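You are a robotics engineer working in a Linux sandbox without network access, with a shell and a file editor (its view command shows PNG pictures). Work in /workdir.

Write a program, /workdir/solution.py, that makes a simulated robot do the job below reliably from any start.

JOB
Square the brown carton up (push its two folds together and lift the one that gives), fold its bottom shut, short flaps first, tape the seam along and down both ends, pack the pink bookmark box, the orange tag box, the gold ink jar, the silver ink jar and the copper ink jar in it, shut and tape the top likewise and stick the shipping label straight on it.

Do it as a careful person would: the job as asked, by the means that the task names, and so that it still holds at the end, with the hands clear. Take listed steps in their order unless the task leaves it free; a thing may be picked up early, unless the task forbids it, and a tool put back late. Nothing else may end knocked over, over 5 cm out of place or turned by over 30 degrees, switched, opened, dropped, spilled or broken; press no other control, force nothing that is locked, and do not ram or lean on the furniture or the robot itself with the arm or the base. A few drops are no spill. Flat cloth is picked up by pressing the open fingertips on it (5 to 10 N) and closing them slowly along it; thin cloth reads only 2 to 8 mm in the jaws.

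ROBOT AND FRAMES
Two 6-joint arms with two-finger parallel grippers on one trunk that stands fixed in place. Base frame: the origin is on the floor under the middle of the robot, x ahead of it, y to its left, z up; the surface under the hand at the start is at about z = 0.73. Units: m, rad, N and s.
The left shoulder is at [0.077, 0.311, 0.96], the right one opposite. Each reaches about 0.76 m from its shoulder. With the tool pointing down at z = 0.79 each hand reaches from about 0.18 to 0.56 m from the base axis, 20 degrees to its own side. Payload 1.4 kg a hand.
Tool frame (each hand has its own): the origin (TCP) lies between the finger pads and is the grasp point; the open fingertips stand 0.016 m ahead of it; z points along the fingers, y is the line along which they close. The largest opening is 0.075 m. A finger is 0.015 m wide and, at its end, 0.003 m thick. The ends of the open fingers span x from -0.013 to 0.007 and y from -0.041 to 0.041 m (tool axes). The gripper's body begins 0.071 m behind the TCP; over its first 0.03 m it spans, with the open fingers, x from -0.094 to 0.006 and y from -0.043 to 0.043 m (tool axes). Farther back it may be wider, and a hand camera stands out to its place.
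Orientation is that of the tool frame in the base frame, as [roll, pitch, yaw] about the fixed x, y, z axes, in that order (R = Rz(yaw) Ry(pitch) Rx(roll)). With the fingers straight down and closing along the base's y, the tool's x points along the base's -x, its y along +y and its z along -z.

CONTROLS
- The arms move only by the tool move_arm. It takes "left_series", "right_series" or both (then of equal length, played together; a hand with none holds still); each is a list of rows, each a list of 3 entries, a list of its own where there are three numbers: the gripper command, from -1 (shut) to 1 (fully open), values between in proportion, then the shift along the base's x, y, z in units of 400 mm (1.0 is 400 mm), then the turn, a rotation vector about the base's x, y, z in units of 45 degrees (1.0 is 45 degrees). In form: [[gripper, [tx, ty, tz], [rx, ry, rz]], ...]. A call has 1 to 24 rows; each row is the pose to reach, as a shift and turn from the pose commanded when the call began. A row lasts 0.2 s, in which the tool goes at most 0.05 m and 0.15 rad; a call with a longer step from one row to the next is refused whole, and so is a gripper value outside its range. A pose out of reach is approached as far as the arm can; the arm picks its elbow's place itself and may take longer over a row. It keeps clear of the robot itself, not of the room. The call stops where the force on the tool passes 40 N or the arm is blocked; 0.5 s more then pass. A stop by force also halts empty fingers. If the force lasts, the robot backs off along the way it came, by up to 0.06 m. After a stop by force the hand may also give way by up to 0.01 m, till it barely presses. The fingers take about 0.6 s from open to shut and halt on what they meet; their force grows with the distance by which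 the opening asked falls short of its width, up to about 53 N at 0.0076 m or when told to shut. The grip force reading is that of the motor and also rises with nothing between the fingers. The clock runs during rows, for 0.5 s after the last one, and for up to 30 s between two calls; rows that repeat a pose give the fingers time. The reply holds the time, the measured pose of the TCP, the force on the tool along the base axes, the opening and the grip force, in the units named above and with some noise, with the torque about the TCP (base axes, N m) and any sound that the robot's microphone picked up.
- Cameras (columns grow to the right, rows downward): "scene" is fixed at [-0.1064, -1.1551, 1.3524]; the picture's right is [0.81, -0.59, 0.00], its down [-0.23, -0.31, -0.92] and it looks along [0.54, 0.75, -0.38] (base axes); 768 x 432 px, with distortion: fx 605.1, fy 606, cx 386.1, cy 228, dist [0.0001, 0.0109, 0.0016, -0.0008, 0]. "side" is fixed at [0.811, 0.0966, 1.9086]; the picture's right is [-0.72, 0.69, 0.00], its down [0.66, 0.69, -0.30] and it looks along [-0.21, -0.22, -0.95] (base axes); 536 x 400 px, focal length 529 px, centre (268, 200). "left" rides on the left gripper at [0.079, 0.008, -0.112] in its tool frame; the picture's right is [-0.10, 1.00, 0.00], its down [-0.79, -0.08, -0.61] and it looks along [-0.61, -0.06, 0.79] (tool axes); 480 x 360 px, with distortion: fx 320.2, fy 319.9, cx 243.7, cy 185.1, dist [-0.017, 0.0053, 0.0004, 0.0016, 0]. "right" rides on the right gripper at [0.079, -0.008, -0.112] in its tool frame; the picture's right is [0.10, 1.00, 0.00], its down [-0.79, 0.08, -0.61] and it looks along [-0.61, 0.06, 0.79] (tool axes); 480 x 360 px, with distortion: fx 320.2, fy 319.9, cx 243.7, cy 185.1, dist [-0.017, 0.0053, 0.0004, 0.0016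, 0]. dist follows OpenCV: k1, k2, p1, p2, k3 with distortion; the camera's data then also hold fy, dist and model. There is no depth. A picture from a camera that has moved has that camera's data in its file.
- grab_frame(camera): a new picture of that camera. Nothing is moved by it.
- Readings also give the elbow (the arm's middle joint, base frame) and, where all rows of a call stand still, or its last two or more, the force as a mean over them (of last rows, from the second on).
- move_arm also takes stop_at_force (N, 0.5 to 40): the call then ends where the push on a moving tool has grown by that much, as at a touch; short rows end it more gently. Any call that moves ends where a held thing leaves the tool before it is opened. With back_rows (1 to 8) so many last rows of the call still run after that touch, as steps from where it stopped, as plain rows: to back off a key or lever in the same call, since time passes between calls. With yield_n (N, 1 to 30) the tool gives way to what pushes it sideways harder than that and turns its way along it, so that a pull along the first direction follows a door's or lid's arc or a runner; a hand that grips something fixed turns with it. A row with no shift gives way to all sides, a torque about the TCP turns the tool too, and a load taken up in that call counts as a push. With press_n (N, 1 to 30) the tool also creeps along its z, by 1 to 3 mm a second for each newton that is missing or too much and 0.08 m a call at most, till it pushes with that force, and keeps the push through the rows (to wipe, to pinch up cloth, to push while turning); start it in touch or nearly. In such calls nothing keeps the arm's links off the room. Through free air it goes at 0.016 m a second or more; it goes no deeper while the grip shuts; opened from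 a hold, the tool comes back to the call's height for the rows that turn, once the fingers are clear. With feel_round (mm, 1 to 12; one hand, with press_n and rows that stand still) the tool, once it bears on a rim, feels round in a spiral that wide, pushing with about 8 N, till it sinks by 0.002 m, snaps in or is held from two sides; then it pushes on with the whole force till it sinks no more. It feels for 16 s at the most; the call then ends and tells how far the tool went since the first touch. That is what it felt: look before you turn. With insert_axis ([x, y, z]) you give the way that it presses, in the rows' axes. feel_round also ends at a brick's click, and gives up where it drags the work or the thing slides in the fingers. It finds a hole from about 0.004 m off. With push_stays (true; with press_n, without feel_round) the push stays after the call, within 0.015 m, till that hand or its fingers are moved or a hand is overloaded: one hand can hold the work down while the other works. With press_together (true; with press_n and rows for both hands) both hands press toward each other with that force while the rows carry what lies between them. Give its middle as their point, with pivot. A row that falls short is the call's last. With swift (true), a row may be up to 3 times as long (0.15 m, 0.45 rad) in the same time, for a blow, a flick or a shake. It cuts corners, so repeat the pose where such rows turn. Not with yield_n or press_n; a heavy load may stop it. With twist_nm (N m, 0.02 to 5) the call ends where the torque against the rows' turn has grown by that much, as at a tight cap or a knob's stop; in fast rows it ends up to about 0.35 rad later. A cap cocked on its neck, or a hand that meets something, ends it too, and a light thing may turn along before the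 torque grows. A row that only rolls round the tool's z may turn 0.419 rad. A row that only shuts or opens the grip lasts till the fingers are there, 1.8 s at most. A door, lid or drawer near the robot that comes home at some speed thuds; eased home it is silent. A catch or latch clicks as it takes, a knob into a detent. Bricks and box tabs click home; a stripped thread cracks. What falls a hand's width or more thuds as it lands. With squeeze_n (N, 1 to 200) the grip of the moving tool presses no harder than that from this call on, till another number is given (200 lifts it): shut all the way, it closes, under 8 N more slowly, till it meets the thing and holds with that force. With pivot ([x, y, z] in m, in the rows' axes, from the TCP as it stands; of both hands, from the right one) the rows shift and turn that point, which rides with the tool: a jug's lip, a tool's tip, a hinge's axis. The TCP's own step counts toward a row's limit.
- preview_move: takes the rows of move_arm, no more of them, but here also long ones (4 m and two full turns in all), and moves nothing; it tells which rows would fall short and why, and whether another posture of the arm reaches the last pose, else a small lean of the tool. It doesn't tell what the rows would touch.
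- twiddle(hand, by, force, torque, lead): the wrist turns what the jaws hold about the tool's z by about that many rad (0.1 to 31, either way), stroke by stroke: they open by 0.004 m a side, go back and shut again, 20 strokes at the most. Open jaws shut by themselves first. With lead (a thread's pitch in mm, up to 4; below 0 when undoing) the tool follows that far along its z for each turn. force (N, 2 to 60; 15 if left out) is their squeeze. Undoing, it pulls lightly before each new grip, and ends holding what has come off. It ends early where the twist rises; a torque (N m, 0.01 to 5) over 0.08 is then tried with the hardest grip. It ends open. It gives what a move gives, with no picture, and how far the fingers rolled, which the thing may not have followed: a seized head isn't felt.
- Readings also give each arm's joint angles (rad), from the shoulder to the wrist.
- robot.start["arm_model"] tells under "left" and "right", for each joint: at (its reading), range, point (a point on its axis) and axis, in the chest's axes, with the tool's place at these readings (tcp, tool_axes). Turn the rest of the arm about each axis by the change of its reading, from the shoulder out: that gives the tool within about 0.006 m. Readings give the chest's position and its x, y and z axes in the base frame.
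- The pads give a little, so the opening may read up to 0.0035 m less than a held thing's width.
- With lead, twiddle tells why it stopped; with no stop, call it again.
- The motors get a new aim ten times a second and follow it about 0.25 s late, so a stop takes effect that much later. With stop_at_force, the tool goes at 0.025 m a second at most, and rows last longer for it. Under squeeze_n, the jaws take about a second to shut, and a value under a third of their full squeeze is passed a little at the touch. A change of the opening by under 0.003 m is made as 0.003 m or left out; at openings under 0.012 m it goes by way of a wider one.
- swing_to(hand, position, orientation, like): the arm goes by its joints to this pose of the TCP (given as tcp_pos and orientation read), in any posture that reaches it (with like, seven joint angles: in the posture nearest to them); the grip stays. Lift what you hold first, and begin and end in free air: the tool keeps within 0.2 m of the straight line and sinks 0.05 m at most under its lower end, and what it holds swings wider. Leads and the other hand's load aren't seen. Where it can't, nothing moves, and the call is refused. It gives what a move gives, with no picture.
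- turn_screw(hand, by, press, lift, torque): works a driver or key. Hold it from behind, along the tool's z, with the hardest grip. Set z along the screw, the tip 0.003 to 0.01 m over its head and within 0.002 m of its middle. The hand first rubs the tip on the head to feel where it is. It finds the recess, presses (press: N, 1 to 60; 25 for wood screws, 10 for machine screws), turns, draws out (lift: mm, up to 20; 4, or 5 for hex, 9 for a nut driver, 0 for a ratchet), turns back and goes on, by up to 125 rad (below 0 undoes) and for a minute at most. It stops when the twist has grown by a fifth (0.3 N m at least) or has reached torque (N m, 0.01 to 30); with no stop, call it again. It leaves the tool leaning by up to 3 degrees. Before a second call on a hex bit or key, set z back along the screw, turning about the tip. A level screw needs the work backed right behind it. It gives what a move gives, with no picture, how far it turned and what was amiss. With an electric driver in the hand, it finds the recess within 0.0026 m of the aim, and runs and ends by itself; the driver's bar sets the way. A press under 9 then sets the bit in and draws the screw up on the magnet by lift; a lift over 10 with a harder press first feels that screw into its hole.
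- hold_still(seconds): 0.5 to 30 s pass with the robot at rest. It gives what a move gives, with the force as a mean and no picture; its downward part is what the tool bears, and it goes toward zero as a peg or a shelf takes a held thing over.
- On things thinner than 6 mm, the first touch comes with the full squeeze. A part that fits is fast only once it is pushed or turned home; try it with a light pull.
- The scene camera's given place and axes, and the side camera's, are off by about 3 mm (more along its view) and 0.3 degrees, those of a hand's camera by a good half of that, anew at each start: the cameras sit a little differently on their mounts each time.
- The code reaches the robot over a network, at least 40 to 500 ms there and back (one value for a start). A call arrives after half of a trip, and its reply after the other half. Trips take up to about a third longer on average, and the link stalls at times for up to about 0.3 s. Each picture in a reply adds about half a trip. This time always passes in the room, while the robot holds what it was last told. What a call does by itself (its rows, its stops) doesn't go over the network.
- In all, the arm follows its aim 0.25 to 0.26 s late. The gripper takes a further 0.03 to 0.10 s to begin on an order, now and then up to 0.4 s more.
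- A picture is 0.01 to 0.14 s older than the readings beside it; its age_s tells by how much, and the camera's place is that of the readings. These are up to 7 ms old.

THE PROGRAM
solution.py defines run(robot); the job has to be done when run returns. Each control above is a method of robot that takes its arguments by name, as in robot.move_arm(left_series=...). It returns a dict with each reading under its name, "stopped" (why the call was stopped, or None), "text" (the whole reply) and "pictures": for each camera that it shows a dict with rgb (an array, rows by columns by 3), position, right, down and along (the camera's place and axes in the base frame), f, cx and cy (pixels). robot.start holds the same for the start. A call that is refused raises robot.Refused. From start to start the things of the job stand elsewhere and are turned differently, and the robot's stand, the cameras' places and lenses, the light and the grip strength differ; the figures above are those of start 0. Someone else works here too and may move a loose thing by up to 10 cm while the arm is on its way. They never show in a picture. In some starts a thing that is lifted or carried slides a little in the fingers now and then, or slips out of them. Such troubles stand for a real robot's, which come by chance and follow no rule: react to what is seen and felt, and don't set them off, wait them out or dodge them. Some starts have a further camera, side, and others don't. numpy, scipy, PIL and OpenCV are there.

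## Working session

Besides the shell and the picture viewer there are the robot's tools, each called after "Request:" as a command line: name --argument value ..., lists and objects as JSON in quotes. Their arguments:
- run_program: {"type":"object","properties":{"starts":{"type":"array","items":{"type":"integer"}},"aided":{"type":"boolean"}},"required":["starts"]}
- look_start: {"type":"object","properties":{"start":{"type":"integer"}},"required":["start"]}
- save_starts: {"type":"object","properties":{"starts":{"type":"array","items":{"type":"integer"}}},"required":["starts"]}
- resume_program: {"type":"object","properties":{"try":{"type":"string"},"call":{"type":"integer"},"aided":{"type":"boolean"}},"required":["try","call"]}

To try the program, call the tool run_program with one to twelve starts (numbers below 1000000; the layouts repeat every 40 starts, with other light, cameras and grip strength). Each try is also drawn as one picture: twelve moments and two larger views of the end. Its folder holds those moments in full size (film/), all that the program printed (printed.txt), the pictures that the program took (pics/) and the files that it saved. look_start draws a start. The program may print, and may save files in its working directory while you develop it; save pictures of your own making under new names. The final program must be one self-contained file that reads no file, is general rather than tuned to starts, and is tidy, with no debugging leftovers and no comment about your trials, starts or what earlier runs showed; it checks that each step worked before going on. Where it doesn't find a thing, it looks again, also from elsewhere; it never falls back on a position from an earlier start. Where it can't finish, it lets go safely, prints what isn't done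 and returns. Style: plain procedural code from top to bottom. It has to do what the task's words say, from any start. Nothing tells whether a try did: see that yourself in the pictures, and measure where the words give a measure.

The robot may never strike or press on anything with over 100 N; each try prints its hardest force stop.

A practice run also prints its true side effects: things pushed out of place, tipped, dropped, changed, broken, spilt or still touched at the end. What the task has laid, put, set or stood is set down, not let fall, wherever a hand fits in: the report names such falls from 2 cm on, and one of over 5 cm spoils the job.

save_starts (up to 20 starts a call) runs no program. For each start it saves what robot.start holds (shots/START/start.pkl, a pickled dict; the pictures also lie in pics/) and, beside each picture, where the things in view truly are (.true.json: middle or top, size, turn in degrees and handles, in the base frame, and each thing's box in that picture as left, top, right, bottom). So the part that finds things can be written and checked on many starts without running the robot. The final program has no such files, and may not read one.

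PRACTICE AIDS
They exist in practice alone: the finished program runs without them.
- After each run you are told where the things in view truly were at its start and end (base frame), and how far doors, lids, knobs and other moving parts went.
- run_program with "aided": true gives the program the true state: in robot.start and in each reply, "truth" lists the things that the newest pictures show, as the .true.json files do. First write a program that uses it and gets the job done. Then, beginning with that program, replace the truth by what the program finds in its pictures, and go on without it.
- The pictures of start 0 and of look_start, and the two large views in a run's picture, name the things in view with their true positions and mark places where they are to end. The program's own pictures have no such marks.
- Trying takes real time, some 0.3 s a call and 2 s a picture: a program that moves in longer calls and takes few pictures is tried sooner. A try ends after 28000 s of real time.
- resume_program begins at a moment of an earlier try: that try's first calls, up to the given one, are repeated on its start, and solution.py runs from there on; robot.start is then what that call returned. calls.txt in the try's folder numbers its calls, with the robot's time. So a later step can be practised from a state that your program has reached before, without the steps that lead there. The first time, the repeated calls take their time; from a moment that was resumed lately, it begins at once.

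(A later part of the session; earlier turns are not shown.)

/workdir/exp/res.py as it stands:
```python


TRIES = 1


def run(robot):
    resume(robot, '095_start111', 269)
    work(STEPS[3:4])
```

View /workdir/v/a.png

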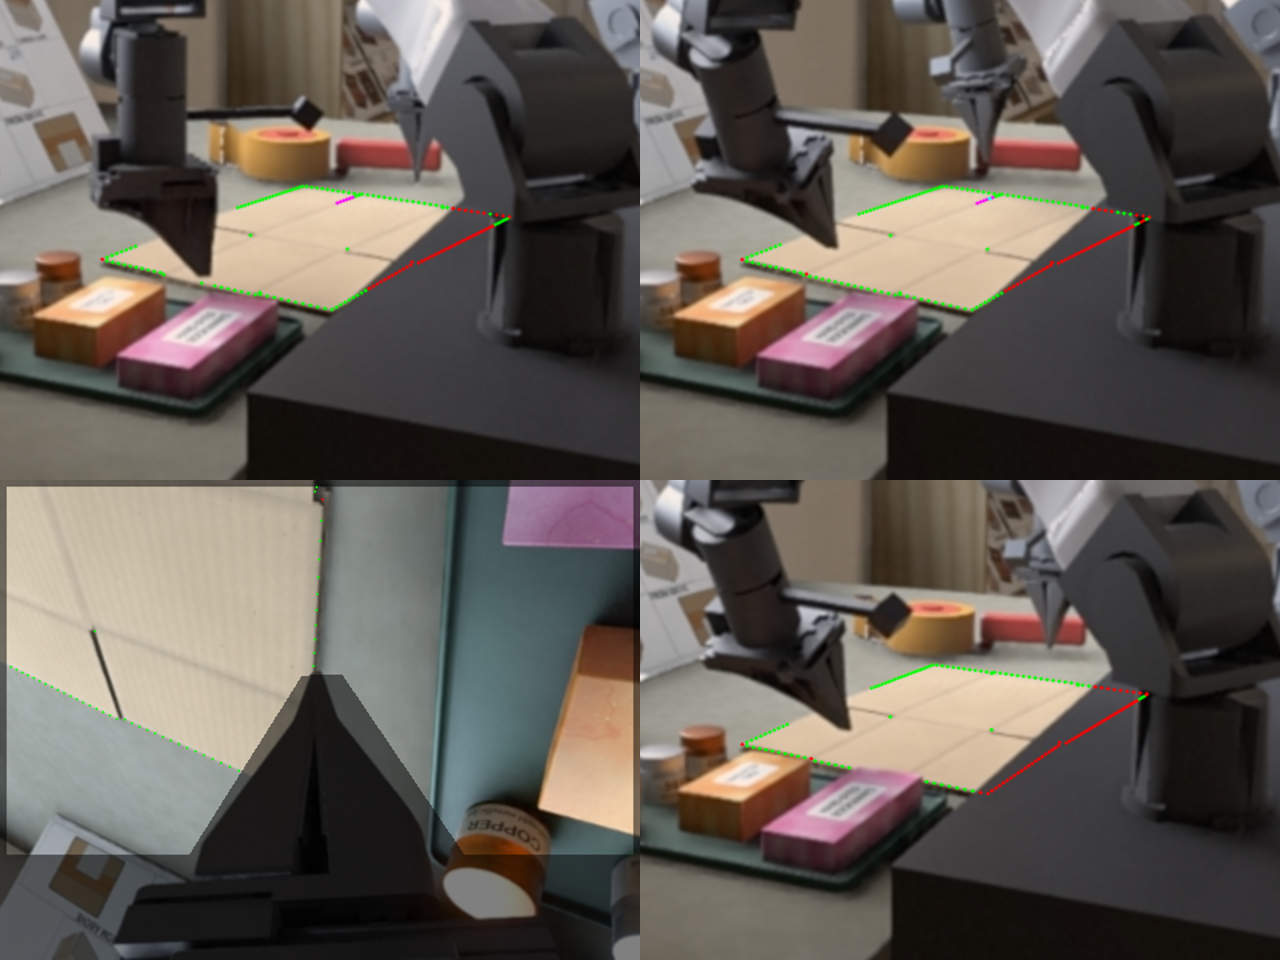

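```bash
cd /workdir && cat m.sh r.sh && wc -l src/*.py exp/common.py && cat src/base.py
```

```text
#!/bin/bash
cd /workdir; ./mk.sh src/base.py src/dbg.py src/carton.py exp/common.py $(for f in see things survey square turn flaps gun pack label main; do [ -f src/$f.py ] && echo src/$f.py; done) exp/$1.py
#!/bin/bash
# r.sh run n first last : builds a program that resumes there with these steps
cd /workdir; cat > exp/res.py <<E


TRIES = ${5:-2}


def run(robot):
    resume(robot, '$1', $2)
    work(STEPS[$3:$4])
E
./m.sh res
   582 src/base.py
    69 src/carton.py
    74 src/dbg.py
   195 src/flaps.py
   192 src/gun.py
    96 src/label.py
    76 src/main.py
   182 src/pack.py
   227 src/see.py
   234 src/square.py
   141 src/survey.py
   236 src/things.py
   110 src/turn.py
    53 exp/common.py
  2467 total
import numpy as np
import cv2
from scipy.ndimage import map_coordinates
from scipy.optimize import least_squares
from scipy.spatial.transform import Rotation

S = {}
HANDS = ('left', 'right')
OTHER = {'left': 'right', 'right': 'left'}
EX, EY, EZ = np.eye(3)
TABLE = 0.73
LOW = np.array([-2.58, -1.535, 0.035, -1.535, -1.535, -2.059])
HIGH = np.array([2.58, 2.059, 3.05, 1.535, 1.535, 2.059])
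DRAG = np.radians([0.42, 1.0, 1.0, 1.0, 1.1, 0.85])
STIFF = np.array([80.0, 80.0, 80.0, 10.0, 10.0, 10.0])
TIP = np.array([0.001, 0.0, 0.016])
TIP_CORNERS = np.array([[x, y, 0.016] for x in (-0.004, 0.007) for y in (-0.002, 0.002)])


class Trouble(Exception):
    pass


# ---------------------------------------------------------------- geometry

def vec(*a):
    return np.array(a, float)


def unit(v):
    v = np.asarray(v, float)
    return v / np.linalg.norm(v)


def heading(deg):
    return vec(np.cos(np.radians(deg)), np.sin(np.radians(deg)), 0)


def bearing(v):
    return np.degrees(np.arctan2(v[1], v[0]))


def wrap(deg, period=360):
    return (deg + period / 2) % period - period / 2


def from_rotvec(v):
    a = np.sqrt(v[0] * v[0] + v[1] * v[1] + v[2] * v[2])
    if a < 1e-12:
        return np.eye(3)
    K = np.array([[0, -v[2], v[1]], [v[2], 0, -v[0]], [-v[1], v[0], 0]]) / a
    return np.eye(3) + np.sin(a) * K + (1 - np.cos(a)) * K @ K


def rot(axis, deg):
    return from_rotvec(unit(axis) * np.radians(deg))


def turns(axis, a):
    """Rotations about base axis number axis, for an array of angles."""
    M, i, j = np.zeros(np.shape(a) + (3, 3)), (axis + 1) % 3, (axis + 2) % 3
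    M[..., axis, axis] = 1
    M[..., i, i] = M[..., j, j] = np.cos(a)
    M[..., j, i], M[..., i, j] = np.sin(a), -np.sin(a)
    return M


def rotvec(R):
    return Rotation.from_matrix(R).as_rotvec()


def cross(a, b):
    return vec(a[1] * b[2] - a[2] * b[1], a[2] * b[0] - a[0] * b[2], a[0] * b[1] - a[1] * b[0])


def frame(z, x):
    z = unit(z)
    x = unit(np.asarray(x, float) - z * np.dot(x, z))
    return np.stack([x, cross(z, x), z], 1)


def between(a, b, t):
    return a[0] + (b[0] - a[0]) * t, from_rotvec(rotvec(b[1] @ a[1].T) * t) @ a[1]


def shifted(a, by):
    return a[0] + by, a[1]


def within(outer, inner):
    return outer[0] + outer[1] @ inner[0], outer[1] @ inner[1]


def tip_at(p, R, tip=TIP):
    return np.asarray(p, float) - R @ tip, R


def touching(p, R, into):
    """The tool pose whose shut fingertips just meet a surface at p, pressing along into."""
    ahead = ((TIP_CORNERS - TIP) @ (into @ R)[..., None]).max(-2)
    return p - ahead * into - R @ TIP, R


# ---------------------------------------------------------------- the arms' model

def shoulder(hand):
    return vec(0.06, 0.3 if hand == 'left' else -0.3, 0.96)


def links(hand, q):
    """Elbow, wrist and tool pose of the nominal arm at these joint angles."""
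    turn, upper, lower = turns(2, q[..., 0]), q[..., 1, None], q[..., 1, None] + q[..., 2, None] - 0.2402
    ahead = turn[..., 0]
    elbow = shoulder(hand) + (0.02 + 0.264 * np.sin(upper)) * ahead + 0.264 * np.cos(upper) * EZ
    wrist = elbow + 0.2522 * (np.sin(lower) * ahead + np.cos(lower) * EZ)
    link = turn @ turns(1, q[..., 1] + q[..., 2] + q[..., 3] - np.pi / 2)
    R = (link @ turns(2, q[..., 4]) @ turns(0, q[..., 5]))[..., ::-1] * vec(-1, 1, 1)
    return elbow, wrist, wrist + 0.074 * link[..., 0] + 0.1663 * R[..., 2] + 0.044 * R[..., 0], R


def forward(hand, q):
    return links(hand, q)[2:]


def inverse(hand, p, R):
    """The joint angles of the nominal arm for a tool pose; the elbow comes out beyond straight where it is too far."""
    x, z = R[..., 0], R[..., 2]
    w = p - 0.1663 * z - 0.044 * x - shoulder(hand)
    q1 = np.arctan2(w[..., 1], w[..., 0])
    turn = turns(2, q1)
    q5 = np.arcsin(np.clip((z * turn[..., 1]).sum(-1), -1, 1))
    pitch = (np.arctan2(-z[..., 2], (z * turn[..., 0]).sum(-1)) + 2) % (2 * np.pi) - 2
    link = turn @ turns(1, pitch) @ turns(2, q5)
    q6 = np.arctan2((x * link[..., 1]).sum(-1), -(x * link[..., 2]).sum(-1))
    r, h = np.hypot(w[..., 0], w[..., 1]) - 0.02 - 0.074 * np.cos(pitch), w[..., 2] + 0.074 * np.sin(pitch)
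    c = (r * r + h * h - 0.264 ** 2 - 0.2522 ** 2) / (2 * 0.264 * 0.2522)
    bend = np.where(c < 1, np.arccos(np.clip(c, -1, 1)), 1 - c)
    q2 = np.arctan2(r, h) - np.arctan2(0.2522 * np.sin(bend), 0.264 + 0.2522 * np.cos(bend))
    q3 = bend + 0.2402
    return np.stack([q1, q2, q3, pitch - (q2 + q3 - np.pi / 2), q5, q6], -1)


def true_pose(hand, q, fault=None):
    """Where the tool really is at these joint readings, given the arm's joint offsets and the shift and tilt of its base."""
    fault = S['fault'][hand] if fault is None else fault
    p, R = forward(hand, q + fault[:6])
    B = from_rotvec(vec(fault[9], fault[10], 0))
    return shoulder(hand) + (p - shoulder(hand)) @ B.T + fault[6:9], B @ R


def joints(hand, p, R):
    """The joint readings that bring the tool to a true pose."""
    fault = S['fault'][hand]
    B = from_rotvec(vec(-fault[9], -fault[10], 0))
    return inverse(hand, shoulder(hand) + (p - fault[6:9] - shoulder(hand)) @ B.T, B @ R) - fault[:6]


def strain(hand, q, force, point):
    """How far the soft joints must be led for a point of the tool to push with this force."""
    p, R = forward(hand, q + np.vstack([np.zeros(6), np.eye(6) * 1e-4]))
    tips = p + R @ point
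    return (tips[1:] - tips[0]) @ force / 1e-4 / STIFF


def lead(hand, at, force, point=TIP):
    """How far the tool's aim must lie beyond a pose for a point of it to push with this force."""
    q = joints(hand, *at)
    return np.linalg.norm(forward(hand, q + strain(hand, q, force, point))[0] - forward(hand, q)[0])


def slack(q):
    """How far the joints stay from their ends (rad); below 0 they are out of range."""
    return np.minimum(np.minimum(q - LOW, HIGH - q).min(-1), q[..., 2] - 0.45)


def room(hand, p, R):
    return slack(joints(hand, p, R))


def read_pose(hand, reply=None):
    r = reply or S['last']
    return vec(*r[hand + '_tcp_pos']), Rotation.from_euler('xyz', r[hand + '_orientation']).as_matrix()


def read_joints(hand):
    return inverse(hand, *read_pose(hand))


def pose(hand):
    return true_pose(hand, read_joints(hand))


def goal(hand):
    return true_pose(hand, S['want'][hand])


def tip(hand):
    p, R = pose(hand)
    return p + R @ S['point'][hand]


def lag(hand):
    p, R = goal(hand)
    return np.linalg.norm(tip(hand) - p - R @ S['point'][hand])


def width(hand):
    return S['last'][hand + '_gripper_width']


# ---------------------------------------------------------------- moving

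def begin(robot):
    S.update(robot=robot, last=robot.start, things={}, at={}, maybe=[], taken={}, packed=[], hard=27, heard='', cast={}, nudge={}, fixed=[name for name in robot.start['pictures'] if name not in HANDS])
    for key in ('aim', 'want'):
        S[key] = {h: read_joints(h) for h in HANDS}
    for key, n in (('fault', 11), ('way', 6), ('trim', 6), ('push', 3), ('load', 4), ('held', (0, 4))):
        S[key] = {h: np.zeros(n) for h in HANDS}
    S['grip'] = {h: 1.0 for h in HANDS}
    S['point'] = {h: TIP for h in HANDS}


def steps(a, b, step, turn):
    return max(1, int(np.ceil(max(np.linalg.norm(b[0] - a[0]) / step, np.linalg.norm(rotvec(b[1] @ a[1].T)) / turn))))


def play(plan, **options):
    """Runs equally long lists of (joint angles, push) for one hand or both, leading each joint by its friction and load."""
    aims = {}
    for h, path in plan.items():
        if min(slack(q) for q, _ in path) < min(0.02, slack(S['want'][h]) - 0.03):
            raise Trouble('a pose is out of the %s arm\'s reach' % h)
    for h, path in plan.items():
        aims[h] = [forward(h, S['aim'][h])]
        for q, push in path:
            S['way'][h] = np.clip(S['way'][h] + (q - S['want'][h]) / 0.005, -1, 1)
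            S['trim'][h] = S['trim'][h] * np.exp(-np.abs(q - S['want'][h]).max() / 0.6)
            more = DRAG * S['way'][h] + S['trim'][h]
            more += strain(h, q, push, S['point'][h]) + strain(h, q, S['load'][h][3] * EZ, S['load'][h][:3])
            aims[h].append(forward(h, np.clip(q + more, np.maximum(LOW + 0.01, vec(-9, -9, 0.3, -9, -9, -9)), HIGH - 0.01)))
            S['want'][h], S['push'][h] = q, push
    rows = []
    for i in range(len(path)):
        n = max(steps(a[i], a[i + 1], 0.049, 0.147) for a in aims.values())
        rows += [{h: between(a[i], a[i + 1], (k + 1) / n) for h, a in aims.items()} for k in range(n)]
    for i in range(0, len(rows), 24):
        series = {}
        for h in plan:
            p0, R0 = forward(h, S['aim'][h])
            series[h + '_series'] = [[float(S['grip'][h]), ((row[h][0] - p0) / 0.4).tolist(), (rotvec(row[h][1] @ R0.T) / (np.pi / 4)).tolist()]
                                     for row in rows[i:i + 24]]
            S['aim'][h] = inverse(h, *rows[i:i + 24][-1][h])
        reply = S['last'] = S['robot'].move_arm(**series, **options)
        trace(reply, plan)
        S['heard'] += str(reply.get('heard'))
        if reply['stopped'] or 'out of reach' in reply['text']:
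            take_stock(plan, reply['stopped'])
            return False
    return True


def take_stock(moved, stopped):
    """After a call has ended early. A stop takes the lead off both arms, so the one that stood by has to press anew."""
    for hand in HANDS:
        q = read_joints(hand)
        if stopped:
            S['aim'][hand] = q
        elif hand in moved:
            S['aim'][hand] = q + DRAG * np.sign(S['aim'][hand] - q)
        if hand in moved:
            S['want'][hand] = q
            for key in ('way', 'trim', 'push'):
                S[key][hand] = S[key][hand] * 0
    for hand in HANDS:
        if stopped and S['push'][hand].any():
            stay(hand)
    S['last']['stopped'] = stopped


def move(step=0.03, turn=0.12, rest=1, options=None, **ways):
    """Moves one hand or both along straight lines through lists of (place, axes) or (place, axes, push); two lists go together."""
    count, plan = max(len(w) for w in ways.values()), {h: [] for h in ways}
    for h, way in ways.items():
        way = [goal(h) + (S['push'][h],)] + list(way) + [way[-1]] * (count - len(way))
        for i in range(count):
            way[i + 1] = (tuple(way[i + 1]) + way[i][2:])[:3]
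        ways[h] = way
    for i in range(count):
        n = max(max(steps(w[i], w[i + 1], step, turn), int(np.ceil(np.linalg.norm(w[i + 1][2] - w[i][2]) / 2))) for w in ways.values())
        for h, w in ways.items():
            plan[h] += [(joints(h, *between(w[i], w[i + 1], t)), w[i][2] + (w[i + 1][2] - w[i][2]) * t) for t in np.arange(1, n + 1) / n]
    return play({h: path + path[-1:] * rest for h, path in plan.items()}, **(options or {}))


def go(hand, *poses, **kw):
    return move(**{hand: poses}, **kw)


def must(done, what):
    if not done:
        raise Trouble(what)


def push(**forces):
    return move(**{h: [goal(h) + (f,)] for h, f in forces.items()})


def press(hand, at, force):
    """Presses down at a pose with as much of a force as the soft arm gives without taking itself for blocked."""
    force = min(force, force * 0.075 / (lead(hand, at, -force * EZ, S['point'][hand]) + 1e-9))
    must(any(go(hand, at + (-share * force * EZ,), step=0.01) for share in (1, 0.7)), 'the %s hand cannot press there' % hand)


def stay(*hands, rows=2, **options):
    return play({h: [(S['want'][h], S['push'][h])] * rows for h in hands}, **options)


def settle(*hands, tol=0.0015, tries=3):
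    """Leads the joints of hands in free air on till they stand where they are wanted."""
    for _ in range(tries):
        off = [h for h in hands if lag(h) > tol]
        if not off:
            return
        for h in off:
            miss = S['want'][h] - read_joints(h)
            miss[np.abs(miss) < 0.002] = 0
            way = S['way'][h]
            S['trim'][h] = np.clip(S['trim'][h] + 0.8 * miss * np.abs(way), -0.12, 0.12)
            S['way'][h] = np.where(miss == 0, way, np.sign(miss) * np.where(way * miss > 0, 1, 0.7))
        stay(*off)


def open_to(hand, opening):
    """Sets the opening that the fingers take with the next move."""
    S['grip'][hand] = np.clip(opening / 0.0375 - 1, -1, 1)


def grip(hand, opening, rows=3, **options):
    open_to(hand, opening)
    stay(hand, rows=rows, **options)
    return width(hand)


# ---------------------------------------------------------------- planning

def box(middle, axes, half):
    return np.asarray(middle, float), axes, np.asarray(half, float)


def obstacles(*but):
    """The table, the robot's trunk and the known things as boxes, without those named."""
    fixed = [box([0.7, 0, TABLE - 0.2], np.eye(3), [0.55, 2, 0.2]), box([-0.12, 0, 0.59], np.eye(3), [0.3, 0.42, 0.3]),
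             box([-0.19, 0, 0.9], np.eye(3), [0.3, 0.35, 0.1])]
    return fixed + [b for name, boxes in S['things'].items() if name not in but for b in boxes]


def hand_shape(hand, opening=None):
    """Balls that cover a hand and what it holds: tool x, y, z, radius and the gap that each should keep."""
    half = ((S['grip'][hand] + 1) * 0.0375 if opening is None else opening) / 2
    balls = []
    for d in np.arange(0.012, 0.088, 0.005):
        thick = 0.002 + 0.176 * d + 0.18 * max(0, d - 0.025)
        balls += [[x, y, 0.016 - d, 0, 0.13 * d] for x in (0.007, -0.004 - 0.9 * d) for y in (-half - thick, half + thick)]
    balls += [[0.002 - 0.45 * d, side * (half + 0.36 * d - 0.012), 0.016 - d, 0.01, 0.008] for d in (0.05, 0.072) for side in (-1, 1)]
    balls += [[x, y, -0.086, 0.016, 0.012] for x in (-0.08, -0.056, -0.032, -0.008) for y in (-0.03, 0, 0.03)]
    balls += [[0.079, 0, -0.115, 0.02, 0.012], [0.05, 0, -0.125, 0.01, 0.012], [0.02, 0, -0.13, 0.012, 0.012]]
    balls += [[-0.044, 0, z, 0.036, 0.015] for z in (-0.125, -0.166, -0.2)]
    return np.vstack([balls, np.c_[S['held'][hand], np.full(len(S['held'][hand]), 0.012)]])


def arm_balls(hand, q, shape):
    """The middles of the balls of a hand and its arm at joint readings q, with their radii and gaps."""
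    p, R = true_pose(hand, q)
    q = q + S['fault'][hand][:6]
    elbow, wrist = links(hand, q)[:2]
    link = turns(2, q[..., 0]) @ turns(1, q[..., 1] + q[..., 2] + q[..., 3] - np.pi / 2)
    motor = [wrist + link @ vec(x, 0, z) for x, z in ((0.074, 0.052), (0.074, 0.084), (0.035, 0.03))]
    arm = np.stack(motor + [wrist + (elbow - wrist) * t for t in (0, 0.25, 0.5, 0.75, 1)] + [elbow + (shoulder(hand) - elbow) * t for t in (0.2, 0.4)], -2)
    middles = np.concatenate([p[..., None, :] + shape[:, :3] @ R.swapaxes(-1, -2), arm], -2)
    return middles, np.r_[shape[:, 3], [0.033] * 3, [0.045] * 4, [0.06, 0.06, 0.05]], np.r_[shape[:, 4], [0.02] * 10]


def gaps(middles, boxes):
    """The distance of points from the nearest box; below 0 inside."""
    flat, best = middles.reshape(-1, 3).astype(np.float32), np.inf
    for middle, axes, half in boxes:
        d = np.abs(flat @ axes.astype(np.float32) - (middle @ axes).astype(np.float32)) - half.astype(np.float32)
        outside = np.maximum(d, 0)
        best = np.minimum(best, np.sqrt(np.einsum('ij,ij->i', outside, outside)) + np.minimum(np.maximum(np.maximum(d[:, 0], d[:, 1]), d[:, 2]), 0))
    return best.reshape(middles.shape[:-1])


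def apart(middles, hand, q):
    """The distance of points from an arm that stands at q."""
    others, radii, _ = arm_balls(hand, q, hand_shape(hand))
    keep = np.r_[np.arange(0, 64, 7), np.arange(64, len(radii))]
    d = np.sqrt(np.maximum((middles ** 2).sum(-1)[..., None] - 2 * middles @ others[keep].T + (others[keep] ** 2).sum(-1), 0))
    return (d - np.maximum(radii[keep], 0.012)).min(-1)


def crowding(hand, q, other):
    """The least distance from the axis of one hand to that of the other arm; the robot stops where it falls to about 0.12."""
    lines = []
    for h, angles in ((hand, q), (OTHER[hand], other)):
        elbow, wrist, p, R = links(h, angles)
        lines.append([np.stack([p, p + R @ vec(-0.044, 0, -0.086), p + R @ vec(-0.044, 0, -0.166)], -2)[..., None, :],
                      np.stack([elbow + (end - elbow) * t for end in (wrist, shoulder(h)) for t in np.arange(0, 0.9, 0.2)], -2)[..., None, :, :]])
    return np.minimum(*[np.linalg.norm(a[0] - b[1], axis=-1).min((-2, -1)) for a, b in (lines, lines[::-1])])


def give(hand, p, R, force):
    """About how far the soft wrist gives when the tool pushes with a force."""
    lever = p - links(hand, joints(hand, p, R))[1]
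    return np.linalg.norm(np.cross(lever, force), axis=-1) * np.linalg.norm(lever, axis=-1) / STIFF[3]


def tool_axes():
    """Orientations of the tool all over the lower half of the sphere."""
    if 'axes' not in S:
        S['axes'] = np.array([rot(heading(az + 90), -tilt) @ frame(-EZ, heading(spin))
                              for tilt in range(0, 91, 10) for az in np.linspace(0, 360, int(24 * np.sin(np.radians(tilt))) + 1, endpoint=False)
                              for spin in range(0, 360, 20)])
    return S['axes']


def pose_costs(hand, p, R, boxes, other=None, opening=None, soft=()):
    """What speaks against each of many tool poses: joints near their ends, boxes and the other arm too near.
    The fingers' ends may touch the soft boxes."""
    q = joints(hand, p, R)
    free = slack(q)
    cost, ok = np.full(len(q), np.inf), free > 0.08
    if ok.any():
        middles, radii, gap = arm_balls(hand, q[ok], hand_shape(hand, opening))
        d = gaps(middles, boxes)
        if len(soft):
            d[:, 12:] = np.minimum(d[:, 12:], gaps(middles[:, 12:], soft) + 0.003)
        wrist = np.linalg.norm((middles[:, -7] - shoulder(hand))[:, :2], axis=1)
        cost[ok] = (np.maximum(0.45 - free[ok], 0) / 0.25) ** 2 + (np.maximum(0.16 - wrist, 0) / 0.03) ** 2
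        cost[ok] += (np.maximum(0.16 - np.linalg.norm(middles[:, 64:86] - shoulder(hand), axis=-1).min(-1), 0) / 0.02) ** 2
        if other is not None:
            d = np.minimum(d, apart(middles, OTHER[hand], other) - 0.01)
            cost[ok] += (np.maximum(0.16 - crowding(hand, q[ok], other), 0) / 0.01) ** 2
        clear = ((d - radii) / gap).min(-1)
        cost[ok] += (np.maximum(1.3 - clear, 0) / 0.6) ** 2 + (np.maximum(0.5 - clear, 0) / 0.12) ** 2
    return cost


def touches(at, into, **more):
    """A stage at which the shut fingertips meet a surface."""
    return dict(poses=touching(at, tool_axes(), into), opening=0, **more)


def pinches(at, normal, opening, **more):
    """A stage at which the fingers close along a normal."""
    first = frame(cross(normal, vec(0.3, 0.2, 1)), normal)[:, [1, 0, 2]] * vec(-1, 1, 1)
    R = np.array([rot(normal, a) @ first * flip for a in range(0, 360, 5) for flip in (vec(1, 1, 1), vec(-1, -1, 1))])
    return dict(poses=(np.tile(at, (len(R), 1)), R), opening=opening, **more)


def plan(hand, stages):
    """Picks a tool pose for each stage, so that the hand keeps clear and turns little.
    A stage holds poses, opening and boxes, and perhaps soft (boxes), other (the other arm's joints),
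    off (a shift that the tool must be able to make), force (with which it is to push) and extra (a cost for each pose)."""
    layers = []
    for stage in stages:
        p, R = stage['poses']
        cost = (give(hand, p, R, stage.get('force', np.zeros(3))) / 0.02) ** 2 + stage.get('extra', 0)
        for at in [p] + ([p + stage['off']] if 'off' in stage else []):
            cost = cost + pose_costs(hand, at, R, stage['boxes'], stage.get('other'), stage['opening'], stage.get('soft', ()))
        keep = np.argsort(cost)[:500]
        keep = keep[cost[keep] < 60]
        if not len(keep):
            return None, np.inf
        total, came = cost[keep], None
        if layers:
            before, sofar, _ = layers[-1]
            swing = np.arccos(np.clip((R[keep].reshape(-1, 9) @ before[1].reshape(-1, 9).T - 1) / 2, -1, 1))
            options = sofar + (swing / 0.5) ** 2 + 0.6 * swing + 100 * (swing > 0.9)
            came, total = options.argmin(1), total + options.min(1)
        layers.append(((p[keep], R[keep]), total, came))
    k, poses = layers[-1][1].argmin(), []
    cost = layers[-1][1][k]
    for (p, R), _, came in layers[::-1]:
        poses.insert(0, (p[k], R[k]))
        k = k if came is None else came[k]
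    return poses, cost


def easiest(hand, ways, boxes, opening=None):
    """Of (extra cost, list of poses), the list that the arm can follow most easily, with its cost."""
    p, R = [np.array([at[i] for _, way in ways for at in way]) for i in (0, 1)]
    costs = pose_costs(hand, p, R, boxes, None, opening).reshape(len(ways), -1).max(1) + [extra for extra, _ in ways]
    return ways[costs.argmin()][1], costs.min()


def joint_line(corners, step):
    path = [corners[0][None]]
    for a, b in zip(corners, corners[1:]):
        n = int(np.abs(b - a).max() / step) + 1
        path.append(a + (b - a) * np.arange(1, n + 1)[:, None] / n)
    return np.vstack(path)


def travel(hand, target, roughly=False):
    """Takes a hand by its joints to a pose, on a way that keeps clear of the things and of the other arm.
    Where the robot will not go the whole way, it tries another; roughly, it is content with as far as it got."""
    for k in range(3):
        if play({hand: [(q, np.zeros(3)) for q in free_way(hand, joints(hand, *target), k)]}) or roughly:
            return
        must(not S['last']['stopped'], 'the %s arm was stopped on its way' % hand)
    raise Trouble('the %s arm does not get where it should' % hand)


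def free_way(hand, q1, seed):
    """Joint angles that lead to q1 clear of everything; with seed 0, the straight way is among those tried."""
    boxes, shape = obstacles(), hand_shape(hand)
    shape = np.vstack([shape, np.r_[TIP, 0.008, 0]])

    def clearance(q):
        (middles, radii, _), other = arm_balls(hand, q, shape), S['want'][OTHER[hand]]
        return np.minimum((np.minimum(gaps(middles, boxes), apart(middles, OTHER[hand], other) - 0.01) - radii).min(-1), crowding(hand, q, other) - 0.125)

    q0 = S['want'][hand]
    ends = np.maximum(clearance(np.array([q0, q1])), 0.004)
    ways, chance = [[q0, q1]][seed:], np.random.default_rng(seed)
    for k in range(80 * seed, 300):
        lift = [vec(0, -chance.uniform(0, 0.25 + k / 300), 0, 0, 0, 0) + chance.normal(0, 0.04 + k / 900, 6) for _ in range(2)]
        t = chance.uniform(0, 0.4, 2) * (k % 2)
        ways.append([q0, q0 + (q1 - q0) * t[0] + lift[0], q1 + (q0 - q1) * t[1] + lift[1], q1])
    best = -np.inf, None
    for way in sorted(ways, key=lambda w: np.linalg.norm(np.diff(w, axis=0), axis=1).sum()):
        q = joint_line(way, 0.04)[1:]
        if slack(q).min() < min(0.08, slack(q0), slack(q1)):
            continue
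        need = np.minimum(0.03, np.minimum(ends[0] - 0.003 + 0.06 * np.abs(q - q0).max(1), ends[1] - 0.003 + 0.06 * np.abs(q - q1).max(1)))
        best = max(best, ((clearance(q) - need).min(), way), key=lambda b: b[0])
        if best[0] >= 0:
            break
    log('travel', hand, round(best[0], 3), ends.round(3))
    if best[0] < -0.02:
        raise Trouble('the %s arm finds no free way' % hand)
    return list(joint_line(best[1], 0.1)[1:]) + [q1]


def let_off(hand):
    """Notes that a hand holds nothing."""
    S['held'][hand], S['load'][hand] = np.zeros((0, 4)), np.zeros(4)
    S['taken'].pop(hand, None)


def withdraw(hand, by):
    """Shifts the fingertips, leaning the tool as far as the arm needs to get there."""
    p, R = goal(hand)
    axis = cross(p - shoulder(hand), EZ)
    poses = [tip_at(p + R @ TIP + by, rot(axis, lean) @ R) for lean in (0, 6, -6, 12, -12, 18, 26, 34)]
    go(hand, max(poses, key=lambda pose: min(room(hand, *pose), 0.15)) + (np.zeros(3),))


def park(hand):
    way = heading(10 if hand == 'left' else -25)
    travel(hand, tip_at(shoulder(hand) + 0.33 * way + 0.03 * EZ, frame(0.5 * way - EZ, -way)))


def camera_mount(hand):
    """The hand camera's place and its axes (right, down, along) in the tool frame."""
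    s = 1 if hand == 'left' else -1
    right, along = vec(-0.10 * s, 1, 0), unit(vec(-0.61, -0.06 * s, 0.79))
    right = unit(right - along * (right @ along))
    return vec(0.079, 0.008 * s, -0.112), np.stack([right, cross(along, right), along], 1)


def aim_camera(hand, target, toward, distance):
    """Brings a hand's camera to look at a target, as nearly along toward as the arm allows."""
    at, axes = camera_mount(hand)
    sight = unit(axes @ vec(0, -0.22, 1))
    R = np.concatenate([tool_axes()] * 3)
    far = distance * np.repeat([1, 0.85, 1.2], len(tool_axes()))
    p = target - far[:, None] * (R @ sight) - R @ at
    cost = pose_costs(hand, p, R, obstacles(), S['want'][OTHER[hand]], 0.075) + 12 * (1 - R @ sight @ unit(toward)) + np.abs(far / distance - 1) * 2
    i = cost.argmin()
    log('aim', hand, cost[i].round(1), (R[i] @ sight).round(2), far[i])
    travel(hand, (p[i], R[i]), roughly=True)
```

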